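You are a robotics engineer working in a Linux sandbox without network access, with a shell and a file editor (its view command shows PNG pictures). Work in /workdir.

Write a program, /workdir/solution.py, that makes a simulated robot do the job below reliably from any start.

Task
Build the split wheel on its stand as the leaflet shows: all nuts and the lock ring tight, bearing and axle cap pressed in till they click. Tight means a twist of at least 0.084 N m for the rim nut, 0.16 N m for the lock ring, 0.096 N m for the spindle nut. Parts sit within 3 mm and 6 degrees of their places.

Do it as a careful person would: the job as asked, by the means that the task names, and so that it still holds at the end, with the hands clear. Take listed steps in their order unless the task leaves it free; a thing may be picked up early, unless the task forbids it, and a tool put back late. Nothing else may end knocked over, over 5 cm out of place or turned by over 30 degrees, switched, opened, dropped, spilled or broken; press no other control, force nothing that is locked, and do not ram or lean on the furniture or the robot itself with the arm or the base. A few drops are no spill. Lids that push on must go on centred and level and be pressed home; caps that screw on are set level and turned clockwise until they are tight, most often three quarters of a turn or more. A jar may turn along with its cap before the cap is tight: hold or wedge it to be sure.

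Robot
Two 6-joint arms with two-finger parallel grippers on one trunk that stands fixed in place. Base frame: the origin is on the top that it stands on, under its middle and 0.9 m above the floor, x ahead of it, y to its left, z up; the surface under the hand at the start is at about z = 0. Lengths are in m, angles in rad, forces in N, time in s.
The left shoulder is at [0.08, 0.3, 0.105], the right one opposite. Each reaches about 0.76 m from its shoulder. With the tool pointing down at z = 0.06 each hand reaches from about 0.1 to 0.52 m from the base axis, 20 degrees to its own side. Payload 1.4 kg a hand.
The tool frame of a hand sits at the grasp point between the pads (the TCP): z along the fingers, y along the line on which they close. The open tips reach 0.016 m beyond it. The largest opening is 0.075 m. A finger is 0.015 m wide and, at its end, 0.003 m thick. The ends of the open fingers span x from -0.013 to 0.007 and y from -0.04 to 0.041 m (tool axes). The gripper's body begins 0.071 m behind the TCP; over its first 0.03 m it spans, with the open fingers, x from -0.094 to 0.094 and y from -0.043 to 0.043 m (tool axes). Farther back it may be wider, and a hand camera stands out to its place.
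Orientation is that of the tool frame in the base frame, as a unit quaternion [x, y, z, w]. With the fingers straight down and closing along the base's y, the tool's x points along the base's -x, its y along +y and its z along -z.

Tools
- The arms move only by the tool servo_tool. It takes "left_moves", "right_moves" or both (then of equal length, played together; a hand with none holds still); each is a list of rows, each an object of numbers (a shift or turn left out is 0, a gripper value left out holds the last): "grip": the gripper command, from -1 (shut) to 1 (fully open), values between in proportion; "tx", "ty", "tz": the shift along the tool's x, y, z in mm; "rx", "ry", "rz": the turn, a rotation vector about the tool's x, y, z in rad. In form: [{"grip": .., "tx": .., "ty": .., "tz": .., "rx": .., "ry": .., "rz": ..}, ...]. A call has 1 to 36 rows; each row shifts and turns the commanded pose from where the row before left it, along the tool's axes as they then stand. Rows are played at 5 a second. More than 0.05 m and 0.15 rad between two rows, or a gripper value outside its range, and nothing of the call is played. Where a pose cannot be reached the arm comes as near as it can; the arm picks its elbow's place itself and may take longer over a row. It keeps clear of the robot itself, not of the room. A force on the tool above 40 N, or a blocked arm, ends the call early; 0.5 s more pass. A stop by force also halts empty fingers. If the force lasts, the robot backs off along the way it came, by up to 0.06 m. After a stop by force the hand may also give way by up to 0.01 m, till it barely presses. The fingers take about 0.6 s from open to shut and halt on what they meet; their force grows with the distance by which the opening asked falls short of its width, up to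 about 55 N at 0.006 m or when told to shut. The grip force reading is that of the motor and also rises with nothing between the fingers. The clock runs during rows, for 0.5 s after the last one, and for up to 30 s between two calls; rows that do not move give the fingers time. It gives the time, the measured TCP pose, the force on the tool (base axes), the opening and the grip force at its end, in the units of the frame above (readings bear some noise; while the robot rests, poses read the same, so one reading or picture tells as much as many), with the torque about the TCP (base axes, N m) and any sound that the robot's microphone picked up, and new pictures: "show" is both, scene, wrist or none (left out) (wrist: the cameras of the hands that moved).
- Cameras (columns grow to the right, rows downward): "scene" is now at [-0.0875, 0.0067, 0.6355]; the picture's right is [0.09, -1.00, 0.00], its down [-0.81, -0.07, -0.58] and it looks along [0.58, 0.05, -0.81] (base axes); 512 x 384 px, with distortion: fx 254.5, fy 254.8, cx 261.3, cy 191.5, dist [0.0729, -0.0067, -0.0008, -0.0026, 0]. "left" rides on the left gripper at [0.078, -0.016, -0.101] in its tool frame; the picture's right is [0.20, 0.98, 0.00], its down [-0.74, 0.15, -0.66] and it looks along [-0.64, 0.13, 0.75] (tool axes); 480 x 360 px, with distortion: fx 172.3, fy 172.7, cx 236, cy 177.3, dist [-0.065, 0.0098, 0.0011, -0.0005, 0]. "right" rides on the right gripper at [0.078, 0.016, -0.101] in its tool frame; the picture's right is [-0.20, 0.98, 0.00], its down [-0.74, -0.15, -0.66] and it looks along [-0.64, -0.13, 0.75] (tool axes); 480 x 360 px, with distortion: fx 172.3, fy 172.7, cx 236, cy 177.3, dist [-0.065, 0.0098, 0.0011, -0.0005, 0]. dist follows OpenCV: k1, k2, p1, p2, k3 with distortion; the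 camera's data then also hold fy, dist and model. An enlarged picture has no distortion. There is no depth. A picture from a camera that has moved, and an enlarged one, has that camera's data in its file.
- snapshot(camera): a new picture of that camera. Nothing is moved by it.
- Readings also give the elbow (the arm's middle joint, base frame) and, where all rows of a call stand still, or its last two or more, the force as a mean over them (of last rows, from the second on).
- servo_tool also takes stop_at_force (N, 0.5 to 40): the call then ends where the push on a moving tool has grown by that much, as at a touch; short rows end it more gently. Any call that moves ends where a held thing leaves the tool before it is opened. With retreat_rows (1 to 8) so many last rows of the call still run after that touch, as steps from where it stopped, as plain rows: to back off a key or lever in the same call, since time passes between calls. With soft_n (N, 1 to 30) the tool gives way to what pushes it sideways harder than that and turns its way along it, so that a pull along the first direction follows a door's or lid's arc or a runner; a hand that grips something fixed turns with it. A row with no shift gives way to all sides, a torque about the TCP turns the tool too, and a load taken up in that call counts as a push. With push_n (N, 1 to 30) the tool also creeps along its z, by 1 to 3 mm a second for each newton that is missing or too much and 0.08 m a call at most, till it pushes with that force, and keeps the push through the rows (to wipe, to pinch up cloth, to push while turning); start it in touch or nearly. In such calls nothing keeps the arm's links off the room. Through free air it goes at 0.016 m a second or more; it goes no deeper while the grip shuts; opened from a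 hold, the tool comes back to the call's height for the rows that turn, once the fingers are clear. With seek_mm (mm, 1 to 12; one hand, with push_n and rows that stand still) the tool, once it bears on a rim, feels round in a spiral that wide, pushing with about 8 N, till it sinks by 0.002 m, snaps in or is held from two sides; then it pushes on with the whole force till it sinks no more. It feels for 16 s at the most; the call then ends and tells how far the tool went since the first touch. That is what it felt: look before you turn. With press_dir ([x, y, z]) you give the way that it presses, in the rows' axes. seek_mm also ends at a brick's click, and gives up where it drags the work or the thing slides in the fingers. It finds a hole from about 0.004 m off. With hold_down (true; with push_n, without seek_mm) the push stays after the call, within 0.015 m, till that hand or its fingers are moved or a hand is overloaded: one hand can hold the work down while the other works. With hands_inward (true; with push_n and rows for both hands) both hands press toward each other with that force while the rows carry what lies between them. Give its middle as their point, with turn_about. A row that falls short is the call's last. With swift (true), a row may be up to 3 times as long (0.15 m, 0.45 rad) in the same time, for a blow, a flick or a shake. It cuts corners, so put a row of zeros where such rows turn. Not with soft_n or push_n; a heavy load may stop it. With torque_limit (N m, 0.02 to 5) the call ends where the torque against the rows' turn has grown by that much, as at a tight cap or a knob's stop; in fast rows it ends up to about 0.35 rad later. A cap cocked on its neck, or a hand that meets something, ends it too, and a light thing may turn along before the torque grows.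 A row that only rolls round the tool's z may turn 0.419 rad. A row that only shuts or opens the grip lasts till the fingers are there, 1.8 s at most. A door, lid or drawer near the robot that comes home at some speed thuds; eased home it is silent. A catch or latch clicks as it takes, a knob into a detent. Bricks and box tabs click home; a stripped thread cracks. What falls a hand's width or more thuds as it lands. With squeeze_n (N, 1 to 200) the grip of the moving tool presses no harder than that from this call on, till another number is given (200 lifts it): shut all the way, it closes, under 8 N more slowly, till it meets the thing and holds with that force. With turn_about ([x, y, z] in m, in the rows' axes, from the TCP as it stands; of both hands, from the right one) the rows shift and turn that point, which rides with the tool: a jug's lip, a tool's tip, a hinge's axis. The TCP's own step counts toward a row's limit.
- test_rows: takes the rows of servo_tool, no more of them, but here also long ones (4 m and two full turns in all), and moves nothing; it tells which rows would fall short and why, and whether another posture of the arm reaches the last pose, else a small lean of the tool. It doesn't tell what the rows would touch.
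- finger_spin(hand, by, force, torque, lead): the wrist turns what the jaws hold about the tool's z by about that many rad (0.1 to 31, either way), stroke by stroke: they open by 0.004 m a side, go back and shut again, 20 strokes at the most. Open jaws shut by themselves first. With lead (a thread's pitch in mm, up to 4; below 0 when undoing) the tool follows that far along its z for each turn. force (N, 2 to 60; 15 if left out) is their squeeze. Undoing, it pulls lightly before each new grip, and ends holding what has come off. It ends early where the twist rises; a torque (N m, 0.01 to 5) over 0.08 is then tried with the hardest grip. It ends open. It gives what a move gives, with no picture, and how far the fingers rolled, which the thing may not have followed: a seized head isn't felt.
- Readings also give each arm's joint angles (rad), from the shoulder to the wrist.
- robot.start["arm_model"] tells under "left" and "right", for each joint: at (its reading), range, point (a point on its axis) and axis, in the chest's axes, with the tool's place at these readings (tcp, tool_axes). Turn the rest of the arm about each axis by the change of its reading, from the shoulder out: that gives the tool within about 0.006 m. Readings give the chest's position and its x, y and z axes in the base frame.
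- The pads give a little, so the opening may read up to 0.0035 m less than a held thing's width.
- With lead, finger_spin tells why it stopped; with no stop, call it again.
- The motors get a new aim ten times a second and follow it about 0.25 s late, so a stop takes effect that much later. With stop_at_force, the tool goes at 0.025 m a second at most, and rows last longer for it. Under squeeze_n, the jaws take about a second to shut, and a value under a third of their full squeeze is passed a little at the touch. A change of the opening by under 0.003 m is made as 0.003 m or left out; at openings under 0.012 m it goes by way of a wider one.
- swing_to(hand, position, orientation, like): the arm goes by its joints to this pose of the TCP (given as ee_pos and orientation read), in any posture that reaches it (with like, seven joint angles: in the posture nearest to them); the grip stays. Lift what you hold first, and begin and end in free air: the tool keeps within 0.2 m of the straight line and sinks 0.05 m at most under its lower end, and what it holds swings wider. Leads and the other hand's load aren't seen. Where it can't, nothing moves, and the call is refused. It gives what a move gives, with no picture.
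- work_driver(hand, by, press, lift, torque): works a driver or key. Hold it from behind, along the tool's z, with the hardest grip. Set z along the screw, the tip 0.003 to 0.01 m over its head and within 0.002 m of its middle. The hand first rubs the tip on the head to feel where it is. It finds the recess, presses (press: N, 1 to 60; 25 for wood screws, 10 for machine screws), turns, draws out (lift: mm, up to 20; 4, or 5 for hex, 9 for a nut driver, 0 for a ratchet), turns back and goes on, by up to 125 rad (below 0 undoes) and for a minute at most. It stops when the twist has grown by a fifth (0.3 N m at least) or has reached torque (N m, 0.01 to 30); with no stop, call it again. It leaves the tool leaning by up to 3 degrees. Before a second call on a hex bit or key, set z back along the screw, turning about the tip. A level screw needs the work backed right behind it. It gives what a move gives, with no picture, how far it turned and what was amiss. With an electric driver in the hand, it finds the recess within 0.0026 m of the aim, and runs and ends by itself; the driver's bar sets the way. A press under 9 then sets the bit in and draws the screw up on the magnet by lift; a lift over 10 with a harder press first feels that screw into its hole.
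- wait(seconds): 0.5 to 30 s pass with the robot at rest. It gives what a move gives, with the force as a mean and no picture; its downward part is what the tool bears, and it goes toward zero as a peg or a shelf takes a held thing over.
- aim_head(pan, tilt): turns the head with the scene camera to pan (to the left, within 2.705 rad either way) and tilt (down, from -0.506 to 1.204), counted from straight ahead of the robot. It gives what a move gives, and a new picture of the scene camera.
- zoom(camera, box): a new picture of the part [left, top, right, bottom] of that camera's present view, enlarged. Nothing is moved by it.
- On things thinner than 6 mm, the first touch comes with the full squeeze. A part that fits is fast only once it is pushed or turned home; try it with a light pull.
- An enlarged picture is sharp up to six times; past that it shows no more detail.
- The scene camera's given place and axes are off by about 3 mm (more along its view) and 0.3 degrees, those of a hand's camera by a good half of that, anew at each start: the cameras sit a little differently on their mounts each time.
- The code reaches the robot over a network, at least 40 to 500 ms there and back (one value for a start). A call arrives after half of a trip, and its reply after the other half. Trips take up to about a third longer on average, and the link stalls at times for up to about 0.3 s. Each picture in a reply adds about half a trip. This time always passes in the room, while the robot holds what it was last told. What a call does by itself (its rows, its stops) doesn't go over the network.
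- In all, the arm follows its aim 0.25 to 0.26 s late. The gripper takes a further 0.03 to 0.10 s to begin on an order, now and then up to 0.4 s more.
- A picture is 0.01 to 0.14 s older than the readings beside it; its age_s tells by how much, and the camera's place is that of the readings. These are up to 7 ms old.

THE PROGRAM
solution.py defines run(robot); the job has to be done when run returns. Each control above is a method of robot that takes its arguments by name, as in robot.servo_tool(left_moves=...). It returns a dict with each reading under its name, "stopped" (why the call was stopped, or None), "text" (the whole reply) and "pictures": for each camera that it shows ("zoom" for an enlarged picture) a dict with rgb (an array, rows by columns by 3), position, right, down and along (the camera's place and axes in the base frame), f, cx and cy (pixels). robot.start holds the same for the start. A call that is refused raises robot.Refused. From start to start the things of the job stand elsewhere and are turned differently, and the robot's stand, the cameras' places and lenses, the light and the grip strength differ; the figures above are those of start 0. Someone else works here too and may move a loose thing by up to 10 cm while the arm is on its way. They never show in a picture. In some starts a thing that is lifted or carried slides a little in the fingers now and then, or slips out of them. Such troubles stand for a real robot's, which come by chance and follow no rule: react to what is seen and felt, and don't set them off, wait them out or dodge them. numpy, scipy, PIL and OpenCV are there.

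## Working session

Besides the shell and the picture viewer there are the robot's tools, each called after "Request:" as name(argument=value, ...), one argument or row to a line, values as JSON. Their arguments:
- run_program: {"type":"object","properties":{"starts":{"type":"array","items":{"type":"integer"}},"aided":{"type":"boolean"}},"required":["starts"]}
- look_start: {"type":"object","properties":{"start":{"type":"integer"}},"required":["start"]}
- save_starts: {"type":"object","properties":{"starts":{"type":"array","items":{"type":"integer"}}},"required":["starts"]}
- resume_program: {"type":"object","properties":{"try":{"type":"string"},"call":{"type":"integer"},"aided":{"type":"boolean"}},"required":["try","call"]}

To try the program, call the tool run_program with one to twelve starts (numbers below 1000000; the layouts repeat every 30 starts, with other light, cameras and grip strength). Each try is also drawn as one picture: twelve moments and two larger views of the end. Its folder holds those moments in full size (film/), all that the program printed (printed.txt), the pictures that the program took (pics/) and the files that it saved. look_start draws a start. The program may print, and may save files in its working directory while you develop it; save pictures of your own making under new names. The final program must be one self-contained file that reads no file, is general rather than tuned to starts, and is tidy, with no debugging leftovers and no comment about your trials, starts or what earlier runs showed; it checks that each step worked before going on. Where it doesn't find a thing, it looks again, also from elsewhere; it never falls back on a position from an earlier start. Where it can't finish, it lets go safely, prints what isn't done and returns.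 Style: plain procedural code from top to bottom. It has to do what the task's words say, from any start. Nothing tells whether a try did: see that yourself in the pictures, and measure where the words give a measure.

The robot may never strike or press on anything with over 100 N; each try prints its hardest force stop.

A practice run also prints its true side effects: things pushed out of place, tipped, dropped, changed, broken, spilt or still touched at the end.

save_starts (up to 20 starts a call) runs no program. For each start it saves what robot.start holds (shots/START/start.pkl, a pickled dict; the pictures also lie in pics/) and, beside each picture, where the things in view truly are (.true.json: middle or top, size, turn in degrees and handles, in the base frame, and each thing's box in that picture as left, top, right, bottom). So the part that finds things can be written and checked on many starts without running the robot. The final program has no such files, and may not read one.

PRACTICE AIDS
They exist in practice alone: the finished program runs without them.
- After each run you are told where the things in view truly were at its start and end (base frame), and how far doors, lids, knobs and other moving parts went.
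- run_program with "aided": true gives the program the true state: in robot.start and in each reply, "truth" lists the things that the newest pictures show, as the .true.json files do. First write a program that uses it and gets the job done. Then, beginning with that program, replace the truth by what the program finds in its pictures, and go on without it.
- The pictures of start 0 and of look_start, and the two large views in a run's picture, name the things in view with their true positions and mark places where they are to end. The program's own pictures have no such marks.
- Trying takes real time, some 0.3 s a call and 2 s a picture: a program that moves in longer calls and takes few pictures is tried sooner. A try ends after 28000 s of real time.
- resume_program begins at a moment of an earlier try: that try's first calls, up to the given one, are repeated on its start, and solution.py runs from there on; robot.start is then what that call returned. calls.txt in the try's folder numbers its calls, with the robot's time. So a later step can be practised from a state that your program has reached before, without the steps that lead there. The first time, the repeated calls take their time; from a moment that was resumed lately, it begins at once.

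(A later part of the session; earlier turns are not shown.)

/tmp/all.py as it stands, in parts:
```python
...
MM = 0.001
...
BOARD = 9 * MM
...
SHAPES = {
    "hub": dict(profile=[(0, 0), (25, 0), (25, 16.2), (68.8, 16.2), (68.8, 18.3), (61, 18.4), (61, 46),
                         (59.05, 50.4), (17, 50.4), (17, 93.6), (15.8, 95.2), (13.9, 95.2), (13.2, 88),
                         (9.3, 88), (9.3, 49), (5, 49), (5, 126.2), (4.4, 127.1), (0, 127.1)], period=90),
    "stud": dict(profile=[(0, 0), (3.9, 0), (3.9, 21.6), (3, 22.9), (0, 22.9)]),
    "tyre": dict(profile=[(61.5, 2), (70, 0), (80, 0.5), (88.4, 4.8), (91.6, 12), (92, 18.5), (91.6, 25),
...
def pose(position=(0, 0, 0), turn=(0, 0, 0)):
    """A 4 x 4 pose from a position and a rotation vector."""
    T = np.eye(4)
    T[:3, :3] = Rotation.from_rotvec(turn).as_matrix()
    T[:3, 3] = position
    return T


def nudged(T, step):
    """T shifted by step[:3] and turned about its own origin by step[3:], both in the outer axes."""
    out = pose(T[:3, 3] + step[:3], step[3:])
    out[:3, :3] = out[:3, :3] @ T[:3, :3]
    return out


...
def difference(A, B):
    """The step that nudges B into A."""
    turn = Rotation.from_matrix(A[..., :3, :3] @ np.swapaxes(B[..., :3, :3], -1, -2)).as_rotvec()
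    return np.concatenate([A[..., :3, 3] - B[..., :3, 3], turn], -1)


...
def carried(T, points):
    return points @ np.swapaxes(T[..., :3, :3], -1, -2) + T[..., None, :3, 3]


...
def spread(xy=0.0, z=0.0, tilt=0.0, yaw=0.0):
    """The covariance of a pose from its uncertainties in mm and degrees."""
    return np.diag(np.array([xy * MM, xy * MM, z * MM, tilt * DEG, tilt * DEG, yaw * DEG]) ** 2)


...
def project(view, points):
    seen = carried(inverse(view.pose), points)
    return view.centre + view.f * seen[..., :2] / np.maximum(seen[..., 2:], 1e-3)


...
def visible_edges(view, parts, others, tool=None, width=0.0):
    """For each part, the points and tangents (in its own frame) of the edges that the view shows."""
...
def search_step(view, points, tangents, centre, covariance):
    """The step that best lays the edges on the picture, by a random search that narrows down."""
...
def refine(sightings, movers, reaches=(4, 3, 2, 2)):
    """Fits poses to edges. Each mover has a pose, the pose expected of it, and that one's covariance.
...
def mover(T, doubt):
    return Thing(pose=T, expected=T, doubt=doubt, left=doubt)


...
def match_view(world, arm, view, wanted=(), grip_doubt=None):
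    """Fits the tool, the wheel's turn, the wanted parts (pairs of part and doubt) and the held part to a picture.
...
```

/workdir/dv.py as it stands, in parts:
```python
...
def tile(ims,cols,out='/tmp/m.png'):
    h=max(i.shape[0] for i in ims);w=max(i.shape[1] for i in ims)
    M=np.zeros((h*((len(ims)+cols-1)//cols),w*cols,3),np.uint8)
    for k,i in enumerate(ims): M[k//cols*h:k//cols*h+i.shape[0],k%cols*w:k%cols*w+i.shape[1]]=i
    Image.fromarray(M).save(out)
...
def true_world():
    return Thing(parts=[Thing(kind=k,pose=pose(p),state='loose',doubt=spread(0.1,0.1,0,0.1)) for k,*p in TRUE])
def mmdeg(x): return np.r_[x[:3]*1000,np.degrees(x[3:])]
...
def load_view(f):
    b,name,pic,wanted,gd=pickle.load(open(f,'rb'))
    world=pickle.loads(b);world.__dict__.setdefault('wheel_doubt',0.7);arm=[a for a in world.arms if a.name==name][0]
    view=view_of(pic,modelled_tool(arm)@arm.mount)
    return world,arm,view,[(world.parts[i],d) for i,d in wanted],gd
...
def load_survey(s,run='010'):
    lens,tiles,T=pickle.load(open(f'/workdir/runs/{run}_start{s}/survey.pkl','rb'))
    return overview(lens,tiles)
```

View /tmp/m.png

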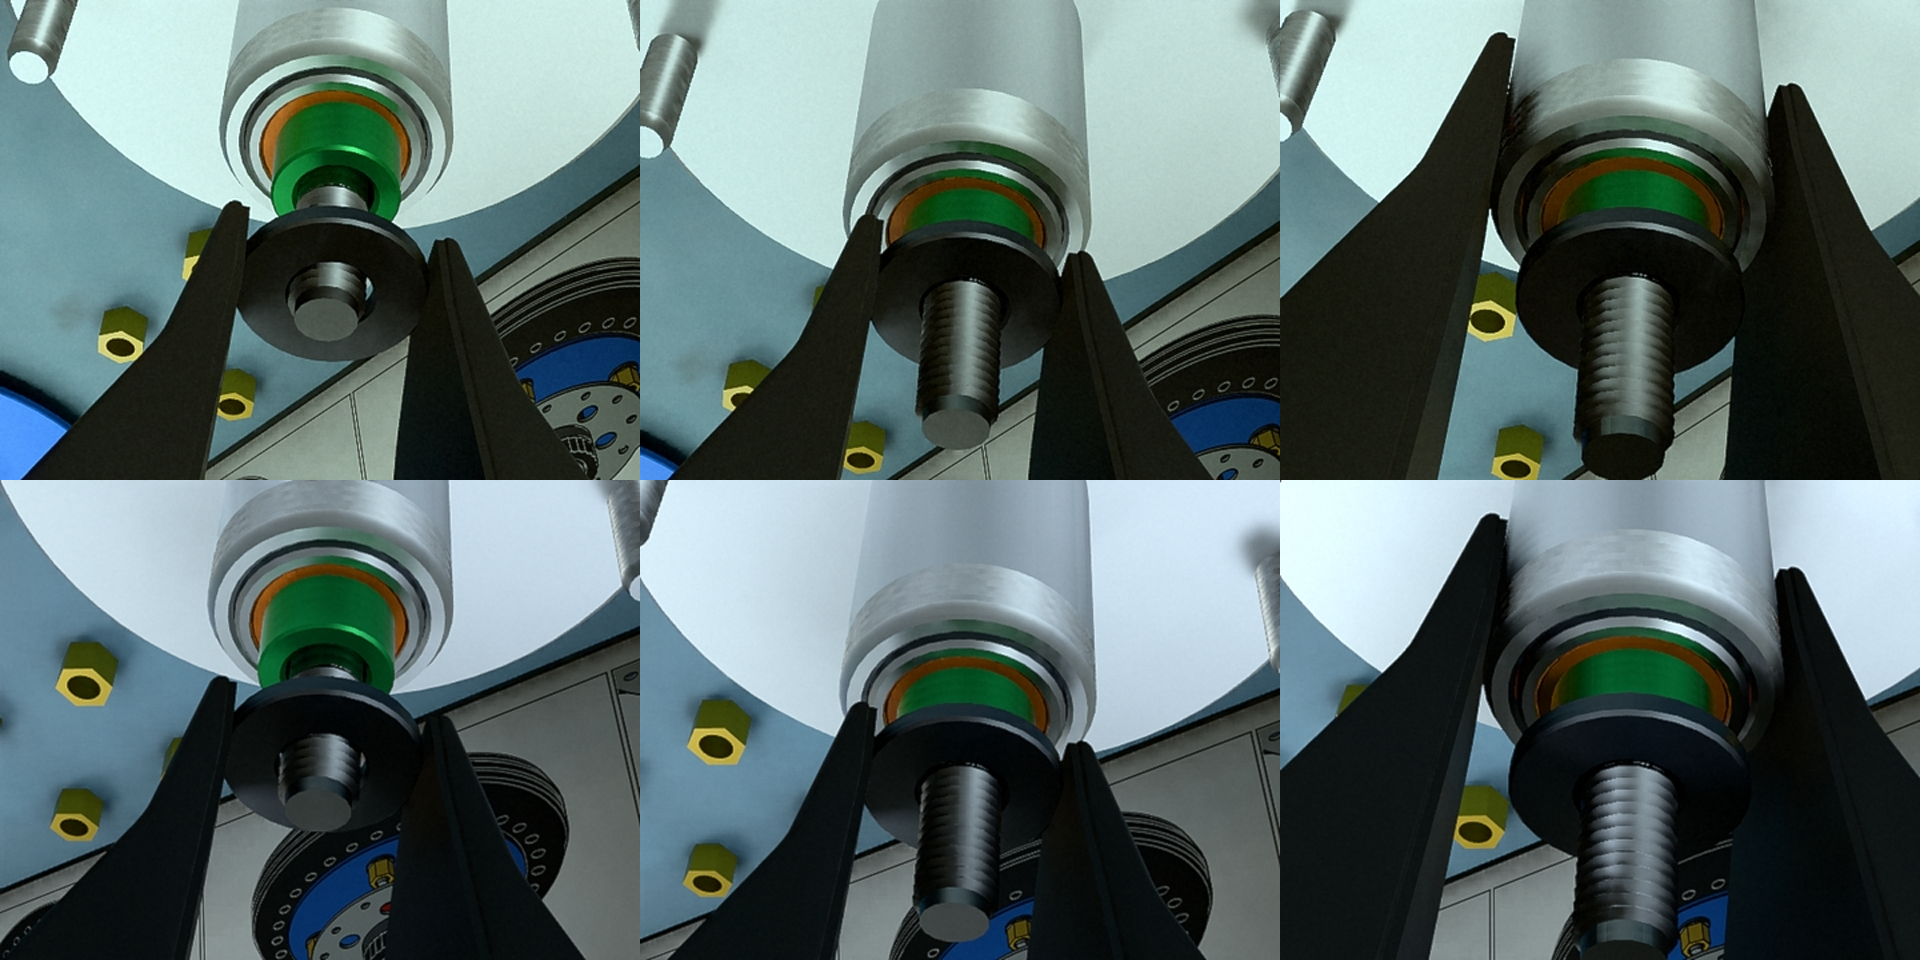

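```bash
cd /workdir; sed -n '/PLAN outer rim/,/PLAN rim washer left 1.356/p' runs/010_start6/log.txt | cut -c1-215 | grep -v CHECKP | head -100
```

```text
  44   61.8 PLAN outer rim left 2.165713424086663 28.0 0.4s
  45   67.7   > servo_tool l 17  F [-0.30 1.8 0.10] Tq [-0.02 -0.02 0.00] w 59.8 gf 0.0 z 69.3 q5,7 [0.89 0.05]  
  45   67.7 travel left [348.9 -172.7 59.4] miss [-0.75 -0.75 -0.98 0.06 0.03 0.25]  0.7s
  46   67.7 look m=0.64 n=529 dtool [3.2 1.2 1.7 0.20 -0.44 0.15] wheel 0.1 | outer rim m=0.65 n=412 d [0.22 -0.66 0.02 0.00 0.00 -0.04] 0.3s
  47   69.8   > servo_tool l 5  F [0.60 -1.0 -0.10] Tq [0.04 -0.01 -0.02] w 59.8 gf 0.1 z 49.2 q5,7 [0.82 0.07]  
  47   69.8 move [-3.7 -2.6 -16.6 -0.14 0.47 0.10] miss [-0.27 -0.51 3.5 -0.24 0.04 -0.55] lag [-0.98 -1.3 2.6] 
  48   69.8 look m=0.66 n=514 dtool [-0.07 -0.20 -0.83 0.07 0.03 -0.06] wheel 0.1 | outer rim m=0.66 n=415 d [-0.26 -0.06 0.17 0.00 0.00 0.05] 0.3s
  49   71.5   > servo_tool l 3  F [2.2 -3.4 1.6] Tq [0.07 0.00 0.02] w 59.8 gf 0.2 z 45.2 q5,7 [0.80 0.07]  
  49   71.5 move [-0.45 -0.37 -4.5 -0.31 0.01 -0.49] miss [0.32 0.09 -0.46 -0.12 -0.16 -0.02] lag [-0.65 -1.3 2.2] 
  50   71.5 look m=0.68 n=514 dtool [-0.06 0.06 -0.11 0.02 -0.04 0.04] wheel 0.1 | outer rim m=0.69 n=411 d [0.08 -0.07 0.12 0.00 0.00 -0.06] 0.3s
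  51   73.5   > servo_tool l 1 {'squeeze_n': 200} F [1.1 -1.1 -0.40] Tq [0.08 -0.03 0.08] w 44.9 gf 59.9 z 45.1 q5,7 [0.79 0.07]  
  52   75.6   > servo_tool l 7  F [1.3 -1.9 -1.8] Tq [0.04 0.02 0.00] w 44.9 gf 59.6 z 63.5 q5,7 [0.93 0.07]  
  52   75.6 move [0.00 0.00 28.0 0.00 0.00 0.00] miss [4.1 -5.0 9.3 -1.9 -1.1 0.20] lag [3.1 -6.3 12.2] 
  53   75.6 look m=0.78 n=50 dtool [0.00 0.20 -0.12 0.04 0.01 -0.03] wheel 0.1 | held m=0.70 n=444 d [0.15 0.01 0.32 0.25 -0.87 0.07] 0.3s
  53   75.6 look m=0.78 n=51 dtool [0.00 0.23 -0.14 0.04 0.01 -0.03] wheel 0.1 | held m=0.69 n=444 d [0.13 0.01 0.35 0.25 -0.89 0.08] 0.2s
  53   75.6 grip [-0.78 0.01 0.95 0.28 -1.0 0.29] true [([348, -172, 36], 1, -90.0)] [347.7 -172.5 27.3]
  54   85.4   > servo_tool l 36  F [0.40 0.30 -2.0] Tq [0.04 0.01 -0.02] w 44.9 gf 60.3 z 179.9 q5,7 [1.0 -0.27]  
  55   86.5   > servo_tool l 2  F [1.0 -0.50 -2.3] Tq [0.04 -0.01 0.03] w 44.9 gf 59.8 z 176.4 q5,7 [1.0 -0.27]  
  55   86.5 travel left [310.5 97.8 170.0] miss [1.2 1.8 -3.0 0.49 -0.67 -0.43]  1.3s
  56   86.5 look m=0.70 n=488 dtool [-0.92 0.15 -1.4 0.10 0.24 -0.11] wheel 0.3 | held m=0.78 n=429 d [-0.04 -0.06 -0.05 0.00 0.21 0.18] 0.6s
  57   89.6   > servo_tool l 8  F [-1.1 -0.50 -2.2] Tq [0.03 0.03 0.04] w 44.9 gf 59.8 z 175.6 q5,7 [1.0 -0.27]  
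  57   89.6 move [2.1 1.8 -1.6 0.17 -0.94 0.12] miss [0.29 0.62 -0.79 -0.28 -0.06 0.07] lag [4.5 -3.8 8.5] 
  58   89.6 look m=0.69 n=420 dtool [0.04 -0.07 -0.19 -0.01 0.01 0.07] wheel 0.4 | held m=0.78 n=436 d [-0.02 -0.06 0.03 0.02 -0.02 0.01] 0.6s
  58   89.6 LINED outer rim True calls 3 [-0.32 -0.61 0.54 0.25 0.07 -0.07]
  59   89.6 look m=0.68 n=679 dtool [0.01 -0.19 0.12 0.01 -0.04 -0.05] wheel 0.1 | held m=0.78 n=390 d [0.06 -0.09 0.09 0.08 0.08 0.09] 0.6s
  60   93.6   > servo_tool l 8  F [1.4 -0.50 -2.6] Tq [0.05 0.01 0.01] w 44.9 gf 59.4 z 141.1 q5,7 [0.86 -0.28]  
  60   93.6 move [0.33 0.98 -34.9 -0.31 -0.09 -0.01] miss [-0.30 -0.69 -0.28 0.01 0.03 0.31] lag [4.2 -4.5 8.2] 
  61   93.6 look m=0.68 n=337 dtool [0.30 -0.27 -0.17 -0.02 -0.03 0.11] wheel 0.1 | held m=0.76 n=417 d [-0.12 0.09 0.04 -0.02 -0.16 -0.05] 0.6s
  61   93.6 LINED outer rim True calls 3 [0.74 0.33 0.12 -0.17 -0.14 -0.09]
  62   96.2   > servo_tool l 5  F [0.90 0.10 -1.7] Tq [0.00 0.03 0.02] w 44.9 gf 60.1 z 131.0 q5,7 [0.82 -0.28]  
  62   96.2 move [-0.68 -0.42 -10.6 0.17 0.14 0.09] miss [-0.05 -0.31 -0.47 0.43 0.12 0.12] lag [4.2 -4.9 7.7] 
  63   96.2 look m=0.66 n=302 dtool [0.25 -0.06 0.01 0.07 -0.01 0.03] wheel 0.2 | held m=0.75 n=401 d [-0.03 -0.08 -0.05 0.10 -0.12 0.07] 0.6s
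  63   96.2 SINK outer rim True to 42.3 [0.28 0.02 38.4 -0.48 -0.15 -0.29]
  64   96.2 look m=0.74 n=480 dtool [0.07 -0.04 0.00 0.00 0.06 -0.02] wheel 0.1 | held m=0.74 n=375 d [0.03 -0.03 0.02 0.02 0.03 0.02] 0.5s
  65   99.5   > servo_tool l 5  F [0.10 -0.60 -1.5] Tq [0.01 0.02 0.00] w 44.9 gf 60.1 z 121.2 q5,7 [0.78 -0.28]  
  65   99.5 move [-0.28 -0.21 -11.9 0.46 0.07 0.22] miss [0.18 0.90 -2.0 0.32 0.28 0.07] lag [4.4 -4.0 5.6] 
  66   99.5 look m=0.64 n=383 dtool [0.22 1.0 0.36 -0.03 -0.09 0.08] wheel 0.2 | held m=0.73 n=391 d [-0.04 0.10 0.13 -0.12 -0.07 -0.06] 0.5s
  66   99.5 LINED outer rim True calls 3 [0.35 -0.11 2.4 -0.37 -0.47 -0.03]
  67  101.9   > servo_tool l 5  F [0.20 -0.70 -1.0] Tq [0.03 0.01 -0.01] w 44.9 gf 60.1 z 108.2 q5,7 [0.74 -0.27]  
  67  101.9 move [-0.12 -0.07 -12.8 0.37 0.47 0.03] miss [0.15 0.35 0.09 -0.17 -0.05 -0.04] lag [4.5 -3.7 5.7] 
  68  101.9 look m=0.61 n=301 dtool [0.30 0.36 0.57 0.06 -0.05 0.04] wheel 0.1 | held m=0.70 n=341 d [-0.06 0.03 -0.10 -0.10 -0.17 -0.08] 0.4s
  68  101.9 look m=0.61 n=301 dtool [0.30 0.36 0.57 0.06 -0.05 0.04] wheel 0.1 | held m=0.69 n=341 d [-0.03 0.07 -0.20 -0.13 -0.18 -0.12] 0.4s
  68  101.9 SINK outer rim True to 20.4 [0.19 0.14 16.5 0.10 -0.13 0.26]
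  69  105.2   > servo_tool l 7  F [-1.1 1.4 -1.9] Tq [-0.05 0.06 -0.01] w 44.9 gf 59.4 z 91.0 q5,7 [0.67 -0.27]  
  69  105.2 move [-0.10 -0.07 -19.0 -0.10 0.13 -0.26] miss [-0.23 -0.37 -1.8 -0.09 0.14 -0.26] lag [4.1 -4.4 3.7] 
  70  105.2 look m=0.59 n=238 dtool [0.04 -0.49 0.32 -0.14 0.08 -0.03] wheel 0.0 | held m=0.71 n=301 d [0.29 0.28 -0.16 0.46 -0.53 0.28] 0.6s
  70  105.2 SINK outer rim True to 1.5 [0.39 0.29 -0.36 -0.65 -0.08 -0.10]
  70  105.2 at release [0.39 0.29 -0.36 -0.65 -0.08 -0.10]
  71  107.5   > servo_tool l 4  F [0.40 -0.80 -0.40] Tq [0.02 -0.02 -0.02] w 52.7 gf 0.0 z 91.3 q5,7 [0.67 -0.28]  
  71  107.5 move [0.00 0.00 0.00 0.00 0.00 0.00] miss [-0.51 0.02 -0.30 -0.04 0.16 -0.03] lag [-0.51 0.02 -0.31] 
  72  110.5   > servo_tool l 12  F [-0.10 -0.30 -0.30] Tq [-0.02 -0.04 0.02] w 52.7 gf 0.0 z 162.9 q5,7 [0.96 -0.28]  
  72  110.5 move [0.00 0.00 72.6 0.00 0.00 0.00] miss [0.25 -0.61 1.1 -0.01 -0.01 0.03] lag [0.24 -0.61 1.1] 
  73  110.5 look m=0.70 n=925 dtool [-0.26 -0.38 -0.27 0.09 0.08 -0.10] wheel 0.1 | outer rim m=0.78 n=316 d [0.13 0.10 -1.0 -0.02 0.29 0.44] 0.6s
  73  110.5 RESULT outer rim True [0.13 0.10 -1.0 -0.02 0.29 0.51] [([314, 93, 69], 0, -90.0)]
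  73  110.5 PLAN rim washer left 1.012484143912133 0.0 1.0s
  74  119.3   > servo_tool l 26  F [-0.40 -0.50 0.20] Tq [-0.01 0.02 -0.01] w 30.9 gf 0.0 z 51.9 q5,7 [0.99 0.07]  
  74  119.3 travel left [272.0 422.0 53.5] miss [0.06 0.17 1.2 -0.15 0.09 -0.19]  1.0s
  75  119.3 look m=0.63 n=193 dtool [0.05 -2.1 -0.68 -0.17 0.08 -0.05] wheel 0.1 | rim washer m=0.61 n=154 d [0.34 0.12 -0.00 0.00 0.00 0.00] 0.2s
  76  121.3   > servo_tool l 5  F [0.30 0.30 0.80] Tq [0.01 -0.01 0.00] w 30.9 gf 0.0 z 41.8 q5,7 [0.95 0.06]  
  76  121.3 move [0.35 2.4 -12.1 0.02 0.01 -0.14] miss [-1.1 -0.36 -2.0 -0.18 0.32 -0.14] lag [-1.0 -0.21 -0.87] 
  77  121.3 look m=0.65 n=191 dtool [-0.14 -0.42 -0.14 -0.05 0.04 -0.01] wheel 0.1 | rim washer m=0.63 n=164 d [-0.04 0.03 -0.02 0.00 0.00 0.00] 0.1s
  78  123.1   > servo_tool l 4  F [0.10 0.00 0.10] Tq [-0.02 0.01 -0.02] w 30.9 gf 0.0 z 31.3 q5,7 [0.91 0.05]  
  78  123.1 move [-0.97 0.09 -9.8 -0.13 0.29 -0.14] miss [0.34 -0.16 0.57 0.00 -0.14 0.23] lag [-0.68 -0.34 -0.27] 
  79  123.1 look m=0.53 n=197 dtool [-0.04 0.41 0.14 0.03 -0.01 0.01] wheel 0.1 | rim washer m=0.50 n=173 d [-0.01 -0.13 -0.03 0.00 0.00 0.00] 0.1s
  80  125.1   > servo_tool l 1 {'squeeze_n': 25} F [0.60 0.20 -0.10] Tq [0.03 0.01 -0.03] w 16.0 gf 22.2 z 30.6 q5,7 [0.91 0.05]  
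  81  127.1   > servo_tool l 7  F [-0.20 -0.40 0.00] Tq [0.01 -0.03 -0.03] w 16.0 gf 22.3 z 54.1 q5,7 [1.0 0.05]  
  81  127.1 move [0.00 0.00 27.0 0.00 0.00 0.00] miss [2.1 0.46 3.4 0.30 -0.52 0.01] lag [1.2 0.21 2.7] 
  82  127.1 look m=0.54 n=96 dtool [-0.12 -0.23 -0.08 -0.02 0.00 0.00] wheel 0.1 | held m=0.45 n=130 d [-0.85 -0.08 0.05 0.51 2.2 -0.00] 0.2s
  82  127.1 look m=0.54 n=96 dtool [-0.12 -0.23 -0.08 -0.02 0.00 0.00] wheel 0.1 | held m=0.58 n=127 d [-1.1 0.26 0.93 0.28 -0.24 -0.07] 0.1s
  82  127.1 grip [-2.2 0.26 -0.13 0.34 -0.69 -0.18] true [([270, 423, 43], 1, -91.0)] [270.3 422.8 40.5]
  83  135.9   > servo_tool l 34  F [-0.50 0.10 0.00] Tq [0.05 -0.04 0.01] w 16.0 gf 22.2 z 105.3 q5,7 [1.3 -0.14]  
  83  135.9 travel left [347.7 128.6 101.7] miss [-1.3 -1.3 -3.6 0.06 0.19 0.03]  0.8s
  84  135.9 look m=0.70 n=244 dtool [0.46 -0.18 -0.46 0.02 0.03 0.04] wheel -0.2 | held m=0.52 n=132 d [0.08 -0.13 -0.01 0.01 -0.31 0.00] 0.4s
  84  135.9 look m=0.70 n=243 dtool [0.45 -0.18 -0.46 0.02 0.03 0.04] wheel -0.3 | held m=0.54 n=126 d [-0.77 0.09 0.62 -0.85 3.4 0.02] 0.4s
  85  139.2   > servo_tool l 8  F [2.1 -1.6 0.70] Tq [0.01 -0.01 0.02] w 16.0 gf 22.1 z 99.7 q5,7 [1.3 -0.13]  
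  85  139.2 move [-1.4 -1.3 -5.7 0.26 0.38 -0.00] miss [0.53 1.6 -0.11 -0.18 0.32 0.01] lag [0.31 0.54 -1.1] 
  86  139.2 look m=0.73 n=239 dtool [-0.85 -0.71 0.05 -0.02 0.03 -0.03] wheel -0.1 | held m=0.59 n=132 d [-0.02 0.02 -0.05 -0.03 -0.18 -0.00] 0.3s
  86  139.2 look m=0.74 n=238 dtool [-0.85 -0.71 0.05 -0.02 0.03 -0.03] wheel -0.1 | held m=0.58 n=129 d [-0.01 0.02 -0.05 -0.13 -0.33 -0.00] 0.3s
  87  142.2   > servo_tool l 8  F [1.2 -1.9 0.70] Tq [0.00 -0.02 0.00] w 16.0 gf 22.4 z 97.8 q5,7 [1.3 -0.15]  
  87  142.2 move [1.3 2.4 -0.20 -0.04 0.43 -0.00] miss [-0.25 -0.66 1.6 0.05 -0.10 0.24] lag [0.12 -0.15 0.51] 
  88  142.2 look m=0.65 n=212 dtool [0.32 0.28 -0.22 0.00 0.00 0.01] wheel -0.1 | held m=0.53 n=129 d [-0.64 -0.04 -0.26 -0.05 0.29 0.00] 0.2s
  88  142.2 look m=0.66 n=210 dtool [0.32 0.28 -0.22 -0.00 0.00 0.01] wheel -0.1 | held m=0.63 n=126 d [-1.7 0.17 1.8 -0.23 2.9 0.05] 0.2s
  89  145.4   > servo_tool l 9  F [0.80 -0.90 -0.40] Tq [-0.04 -0.03 -0.01] w 16.0 gf 21.4 z 101.0 q5,7 [1.2 -0.15]  
  89  145.4 move [-2.4 0.72 3.4 -2.1 -1.9 -0.03] miss [0.06 -0.47 0.54 -0.56 -0.37 -0.04] lag [0.21 -0.61 1.2] 
  90  145.4 look m=0.72 n=248 dtool [-0.17 -0.16 0.01 0.05 0.02 0.00] wheel -0.1 | held m=0.58 n=127 d [-0.00 0.04 0.02 -0.12 0.05 0.00] 0.3s
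  90  145.4 look m=0.71 n=247 dtool [-0.17 -0.14 0.02 0.05 0.02 0.00] wheel -0.1 | held m=0.60 n=126 d [-0.50 0.15 0.70 -0.97 -0.40 0.00] 0.3s
  90  145.4 LINED rim washer True calls 7 [-0.32 0.51 -0.60 0.74 0.34 0.00]
  91  148.0   > servo_tool l 5  F [0.70 -0.80 3.4] Tq [0.03 0.00 0.02] w 16.0 gf 21.9 z 93.8 q5,7 [1.2 -0.15]  
  91  148.0 move [0.23 -0.32 -10.0 -0.74 -0.34 -0.00] miss [-0.55 0.46 -2.6 0.30 0.12 -0.01] lag [-0.35 -0.15 -1.5] 
  92  148.0 look m=0.69 n=221 dtool [-0.25 0.17 0.22 -0.02 0.01 -0.02] wheel -0.0 | held m=0.75 n=115 d [0.00 0.05 0.02 0.01 -0.02 0.00] 0.5s
  92  148.0 SINK rim washer True to 11.4 [0.39 -0.36 9.7 -0.34 -0.11 0.00]
  93  150.2   > servo_tool l 3  F [0.50 -0.50 3.5] Tq [0.03 -0.03 0.01] w 16.0 gf 22.0 z 93.6 q5,7 [1.2 -0.15]  
  93  150.2 move [-0.36 0.27 -6.2 0.34 0.11 -0.00] miss [-0.35 0.17 -6.0 0.52 0.28 -0.00] lag [-0.17 -0.46 -4.9] 
  94  150.2 look m=0.66 n=221 dtool [-0.07 -0.12 0.25 0.02 -0.03 0.00] wheel 0.0 | held m=0.74 n=113 d [-0.01 0.01 0.01 0.02 -0.06 -0.00] 0.2s
  94  150.2 at release [0.42 -0.47 9.7 -0.56 -0.34 0.00]
  95  152.2   > servo_tool l 4  F [-0.80 -0.10 0.30] Tq [0.01 -0.03 -0.02] w 24.1 gf 0.1 z 91.9 q5,7 [1.2 -0.15]  
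  95  152.2 move [0.00 0.00 0.00 0.00 0.00 0.00] miss [0.90 -0.82 1.7 -0.05 -0.11 0.00] lag [0.92 -0.80 1.7] 
  96  153.9   > servo_tool l 5  F [0.30 1.0 -1.4] Tq [-0.02 -0.03 0.03] w 24.1 gf 0.0 z 105.1 q5,7 [1.2 -0.16]  
  96  153.9 move [0.00 0.00 14.9 0.00 0.00 0.00] miss [-0.26 -0.78 1.7 -0.12 -0.08 0.00] lag [-0.24 -0.81 1.7] 
  97  153.9 look m=0.64 n=352 dtool [0.25 -0.34 -0.54 -0.01 0.03 0.03] wheel -0.0 | rim washer m=0.32 n=78 d [0.10 0.13 -2.6 0.09 0.08 0.00] 0.4s
```

```bash
cd /workdir; cat > /tmp/a.py <<'E'
exec(open('/workdir/dv.py').read())
ims=[]
for f in ['010_start6/v0079','010_start6/v0082','010_start6/v0108','010_start4/v0076','010_start4/v0081','010_start3/v0134']:
    try: b,name,pic,wanted,gd=pickle.load(open(f'/workdir/runs/{f}.pkl','rb'))
    except Exception as e: print(e);continue
    ims.append(cv2.resize(pic['rgb'],(640,480),interpolation=cv2.INTER_CUBIC))
tile(ims,3)
E
python3 /tmp/a.py; ls runs/010_start6/v01[0-2]*.pkl runs/010_start4/v00[78]*.pkl
```

```text
runs/010_start4/v0072.pkl
runs/010_start4/v0074.pkl
runs/010_start4/v0076.pkl
runs/010_start4/v0078.pkl
runs/010_start4/v0081.pkl
runs/010_start4/v0083.pkl
runs/010_start4/v0085.pkl
runs/010_start4/v0086.pkl
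runs/010_start4/v0088.pkl
runs/010_start6/v0101.pkl
runs/010_start6/v0103.pkl
runs/010_start6/v0108.pkl
runs/010_start6/v0110.pkl
runs/010_start6/v0112.pkl
runs/010_start6/v0115.pkl
runs/010_start6/v0117.pkl
runs/010_start6/v0119.pkl
runs/010_start6/v0121.pkl
runs/010_start6/v0123.pkl
runs/010_start6/v0125.pkl
runs/010_start6/v0128.pkl
```

View /tmp/m.png

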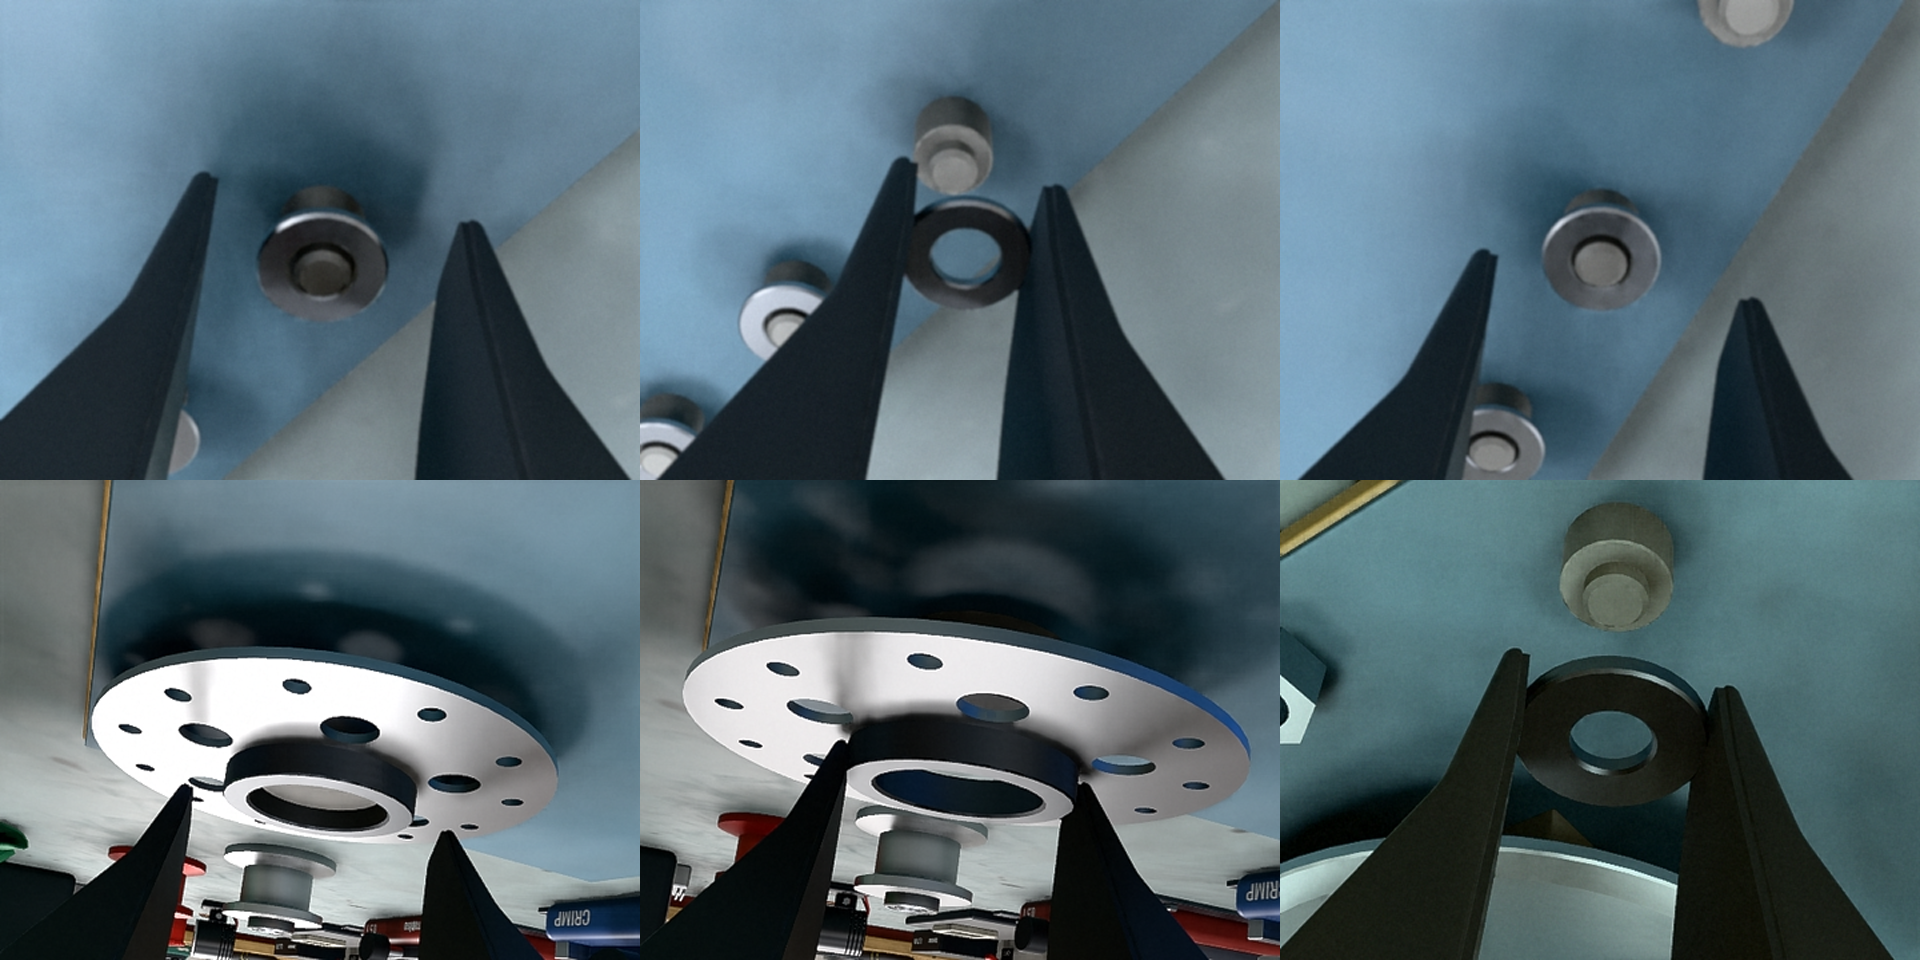

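```bash
cd /workdir; cat > /tmp/a.py <<'E'
exec(open('/workdir/dv.py').read())
import itertools
def peg(R,r,h,H=9): return dict(profile=[(0,0),(R,0),(R,H),(r,H),(r,H+h),(0,H+h)])
for f,xy,Rs,rs in [('010_start6/v0082',(.272,.422),[5.5,6,6.5],[3.3,3.6,3.9]),('010_start6/v0115',(.312,.422),[5.5,6,6.5],[3.3,3.6,3.9]),('010_start3/v0134',(.23,.176),[8,8.5,9],[4.4,4.7,5.0]),('010_start2/v0167',(.23,.176),[8,8.5,9],[4.4,4.7,5.0])]:
    world,arm,view,wanted,gd=load_view(f'/workdir/runs/{f}.pkl')
    fit=match_view(world,arm,view,wanted,gd);res=[]
    for R,r,h in itertools.product(Rs,rs,[2,2.5,3,3.5,4]):
        SHAPES['peg']=peg(R,r,h)
        m=mover(pose((*xy,BOARD)),spread(1,0.3))
        (on,al),=visible_edges(view,[Thing(kind='peg',pose=m.pose)],[],fit.tool.pose,arm.width)
        s=Thing(view=view,points=on,tangents=al,match=0,place=lambda:(m.pose,fit.tool.pose@arm.mount),movers=[(m,1,np.eye(4))])
        refine([s],[m],(6,4,3,2,2));res.append((round(s.match,2),R,r,h,mmdeg(difference(m.pose,m.expected))[:3]))
    print(f);[print('  ',x) for x in sorted(res,key=lambda x:-x[0])[:4]]
E
python3 /tmp/a.py
```

```text
010_start6/v0082
   (np.float64(0.76), 5.5, 3.6, 3.5, array([-0.32, -0.75, -0.04]))
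   (np.float64(0.71), 6, 3.6, 2.5, array([ 0.11, -0.33, -0.05]))
   (np.float64(0.65), 5.5, 3.9, 3.5, array([-0.42, -0.31, -0.01]))
   (np.float64(0.65), 6, 3.3, 4, array([ 0.18, -0.29, -0.05]))
010_start6/v0115
   (np.float64(0.72), 6, 3.6, 2.5, array([-0.11,  0.04, -0.06]))
   (np.float64(0.71), 6, 3.9, 3, array([-0.04,  0.06, -0.07]))
   (np.float64(0.7), 5.5, 3.9, 3.5, array([-0.36, -0.39, -0.03]))
   (np.float64(0.7), 5.5, 3.9, 4, array([-0.43, -0.38, -0.01]))
010_start3/v0134
   (np.float64(0.95), 8, 4.7, 3, array([ 0.15,  0.29, -0.01]))
   (np.float64(0.9), 8, 4.4, 2.5, array([0.14, 0.3 , 0.  ]))
   (np.float64(0.89), 8, 5.0, 3.5, array([ 0.14,  0.31, -0.  ]))
   (np.float64(0.88), 8, 5.0, 2.5, array([ 0.12,  0.31, -0.01]))
010_start2/v0167
   (np.float64(0.93), 8, 4.7, 3, array([ 0.16, -0.07, -0.11]))
   (np.float64(0.88), 8, 4.4, 2.5, array([ 0.15, -0.07, -0.08]))
   (np.float64(0.88), 8, 5.0, 3.5, array([ 0.15, -0.06, -0.08]))
   (np.float64(0.82), 8, 4.4, 3.5, array([ 0.13, -0.04, -0.09]))
```

```bash
cd /workdir; cat > /tmp/b.py <<'E'
exec(open('/workdir/dv.py').read())
# board edges: offsets of the four edges from nominal in every survey, after fitting the camera to the true parts
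for s in range(12):
    view=load_survey(s);w=true_world()
    cam=mover(view.pose,spread(4,5,0.4,0.4))
    def sight():
        view.pose=cam.pose
        return [Thing(view=view,points=on,tangents=al,match=0,place=lambda p=p:(p.pose,cam.pose),movers=[(cam,-1,np.eye(4))]) for p,(on,al) in zip(w.parts,visible_edges(view,w.parts,[]))]
    S=sight();P=np.vstack([carried(p.pose,x.points) for p,x in zip(w.parts,S)]);A=np.vstack([x.tangents for x in S])
    cam.pose=nudged(cam.pose,-search_step(view,P,A,cam.pose[:3,3],cam.doubt))
    refine(sight(),[cam],(4,3));S=sight();refine(S,[cam],(2,2,2))
    out=[]
    for a,b,n in [((.204,-.3),(.204,.4),(-1,0)),((.424,.22),(.424,.43),(1,0)),((.424,-.33),(.424,-.24),(1,0)),((.22,.444),(.41,.444),(0,1)),((.3,-.336),(.41,-.336),(0,-1))]:
        pts=np.linspace((*a,BOARD),(*b,BOARD),60);prof=[]
        ds=np.arange(-4,4.1,.25)
        for d in ds:
            uv=project(view,pts+np.r_[n,0]*d*MM);prof.append(np.median([map_coordinates(view.tones[...,c],[uv[:,1],uv[:,0]],order=1) for c in range(3)],1))
        g=np.linalg.norm(np.gradient(np.array(prof),axis=0),axis=1);out.append(ds[np.argmax(g)])
    print(s,mmdeg(difference(cam.pose,cam.expected)),out,np.array([x.match for x in S]))
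E
python3 /tmp/b.py
```

```text
0 [ 2.43 -1.   -1.37 -0.03  0.19 -0.25] [np.float64(1.0), np.float64(2.5), np.float64(-1.25), np.float64(-1.0), np.float64(-0.75)] [0.87 0.99 0.98 0.72 0.97 0.95 0.66 0.95 1.   0.96 0.9  0.78 0.72 0.62 0.78 0.72 0.95 0.95 1.   0.98]
1 [ 1.17 -0.62 -0.21 -0.26  0.12  0.17] [np.float64(-1.25), np.float64(-1.25), np.float64(-1.0), np.float64(-1.0), np.float64(-1.0)] [0.89 1.   0.96 0.67 0.94 0.95 0.68 0.93 1.   1.   0.87 0.82 0.75 0.66 0.75 0.91 0.95 0.93 1.   1.  ]
2 [ 0.22  2.82 -1.74 -0.37  0.37  0.15] [np.float64(1.25), np.float64(4.0), np.float64(-1.0), np.float64(-1.25), np.float64(-0.75)] [0.87 1.   0.98 0.7  0.94 0.92 0.66 0.85 1.   0.96 0.84 0.71 0.72 0.72 0.72 0.78 0.98 0.95 0.98 1.  ]
3 [-2.34 -3.52  5.47 -0.3  -0.21 -0.14] [np.float64(1.25), np.float64(2.25), np.float64(-1.0), np.float64(-1.0), np.float64(-0.75)] [0.84 1.   0.98 0.76 0.95 0.97 0.64 0.93 1.   0.91 0.86 0.71 0.78 0.84 0.81 0.88 0.98 0.95 1.   0.98]
4 [ 3.7   2.02 -1.71  0.25  0.2   0.24] [np.float64(1.25), np.float64(2.5), np.float64(-1.25), np.float64(-1.25), np.float64(-1.0)] [0.83 1.   0.97 0.72 0.95 0.95 0.7  0.93 1.   0.91 0.86 0.75 0.78 0.72 0.81 0.78 0.98 0.93 1.   0.98]
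5 [ 0.75 -2.89 -0.26  0.03  0.24  0.19] [np.float64(1.25), np.float64(2.5), np.float64(-1.0), np.float64(-1.5), np.float64(-1.25)] [0.8  1.   0.98 0.76 0.95 0.97 0.66 0.89 1.   0.86 0.81 0.7  0.81 0.81 0.81 0.81 0.95 0.88 0.93 0.95]
6 [ 0.13 -5.12 -2.24  0.22  0.28 -0.13] [np.float64(-1.25), np.float64(2.5), np.float64(-1.25), np.float64(-1.25), np.float64(-0.75)] [0.86 1.   0.95 0.72 0.95 0.92 0.73 0.93 1.   1.   0.87 0.74 0.75 0.66 0.78 0.78 0.98 0.93 0.98 1.  ]
7 [ 0.24  0.99  4.62 -0.07  0.05 -0.31] [np.float64(-1.25), np.float64(-1.5), np.float64(-1.0), np.float64(-1.25), np.float64(-0.75)] [0.89 1.   0.95 0.71 0.94 0.95 0.73 0.95 1.   0.95 0.91 0.77 0.66 0.72 0.66 0.84 0.95 0.93 1.   0.98]
8 [ 1.6  -0.76 -1.25  0.19 -0.05  0.2 ] [np.float64(1.25), np.float64(-1.5), np.float64(-1.25), np.float64(-1.0), np.float64(-0.5)] [0.85 0.99 0.93 0.71 0.94 0.9  0.7  0.89 1.   0.78 0.83 0.7  0.69 0.72 0.75 0.88 0.93 0.95 0.98 0.98]
9 [-4.45  1.79  5.92  0.12  0.48  0.22] [np.float64(1.25), np.float64(2.75), np.float64(-1.0), np.float64(-1.0), np.float64(-1.25)] [0.86 1.   0.98 0.77 0.92 0.95 0.64 0.87 1.   0.68 0.81 0.72 0.78 0.78 0.78 0.81 0.95 0.98 0.98 0.98]
10 [-2.75  1.28  4.21  0.06 -0.1  -0.13] [np.float64(1.25), np.float64(-1.25), np.float64(-0.75), np.float64(-1.0), np.float64(-1.0)] [0.84 1.   0.96 0.75 0.94 0.97 0.66 0.91 0.94 0.73 0.82 0.73 0.81 0.78 0.72 0.81 0.95 0.91 0.98 1.  ]
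11 [-0.73 -2.27  2.98  0.15 -0.05  0.02] [np.float64(1.0), np.float64(-1.5), np.float64(-1.25), np.float64(-1.0), np.float64(-1.0)] [0.9  1.   0.94 0.71 0.94 0.92 0.64 0.91 1.   0.95 0.88 0.73 0.66 0.66 0.72 0.75 0.98 0.95 1.   0.98]
```

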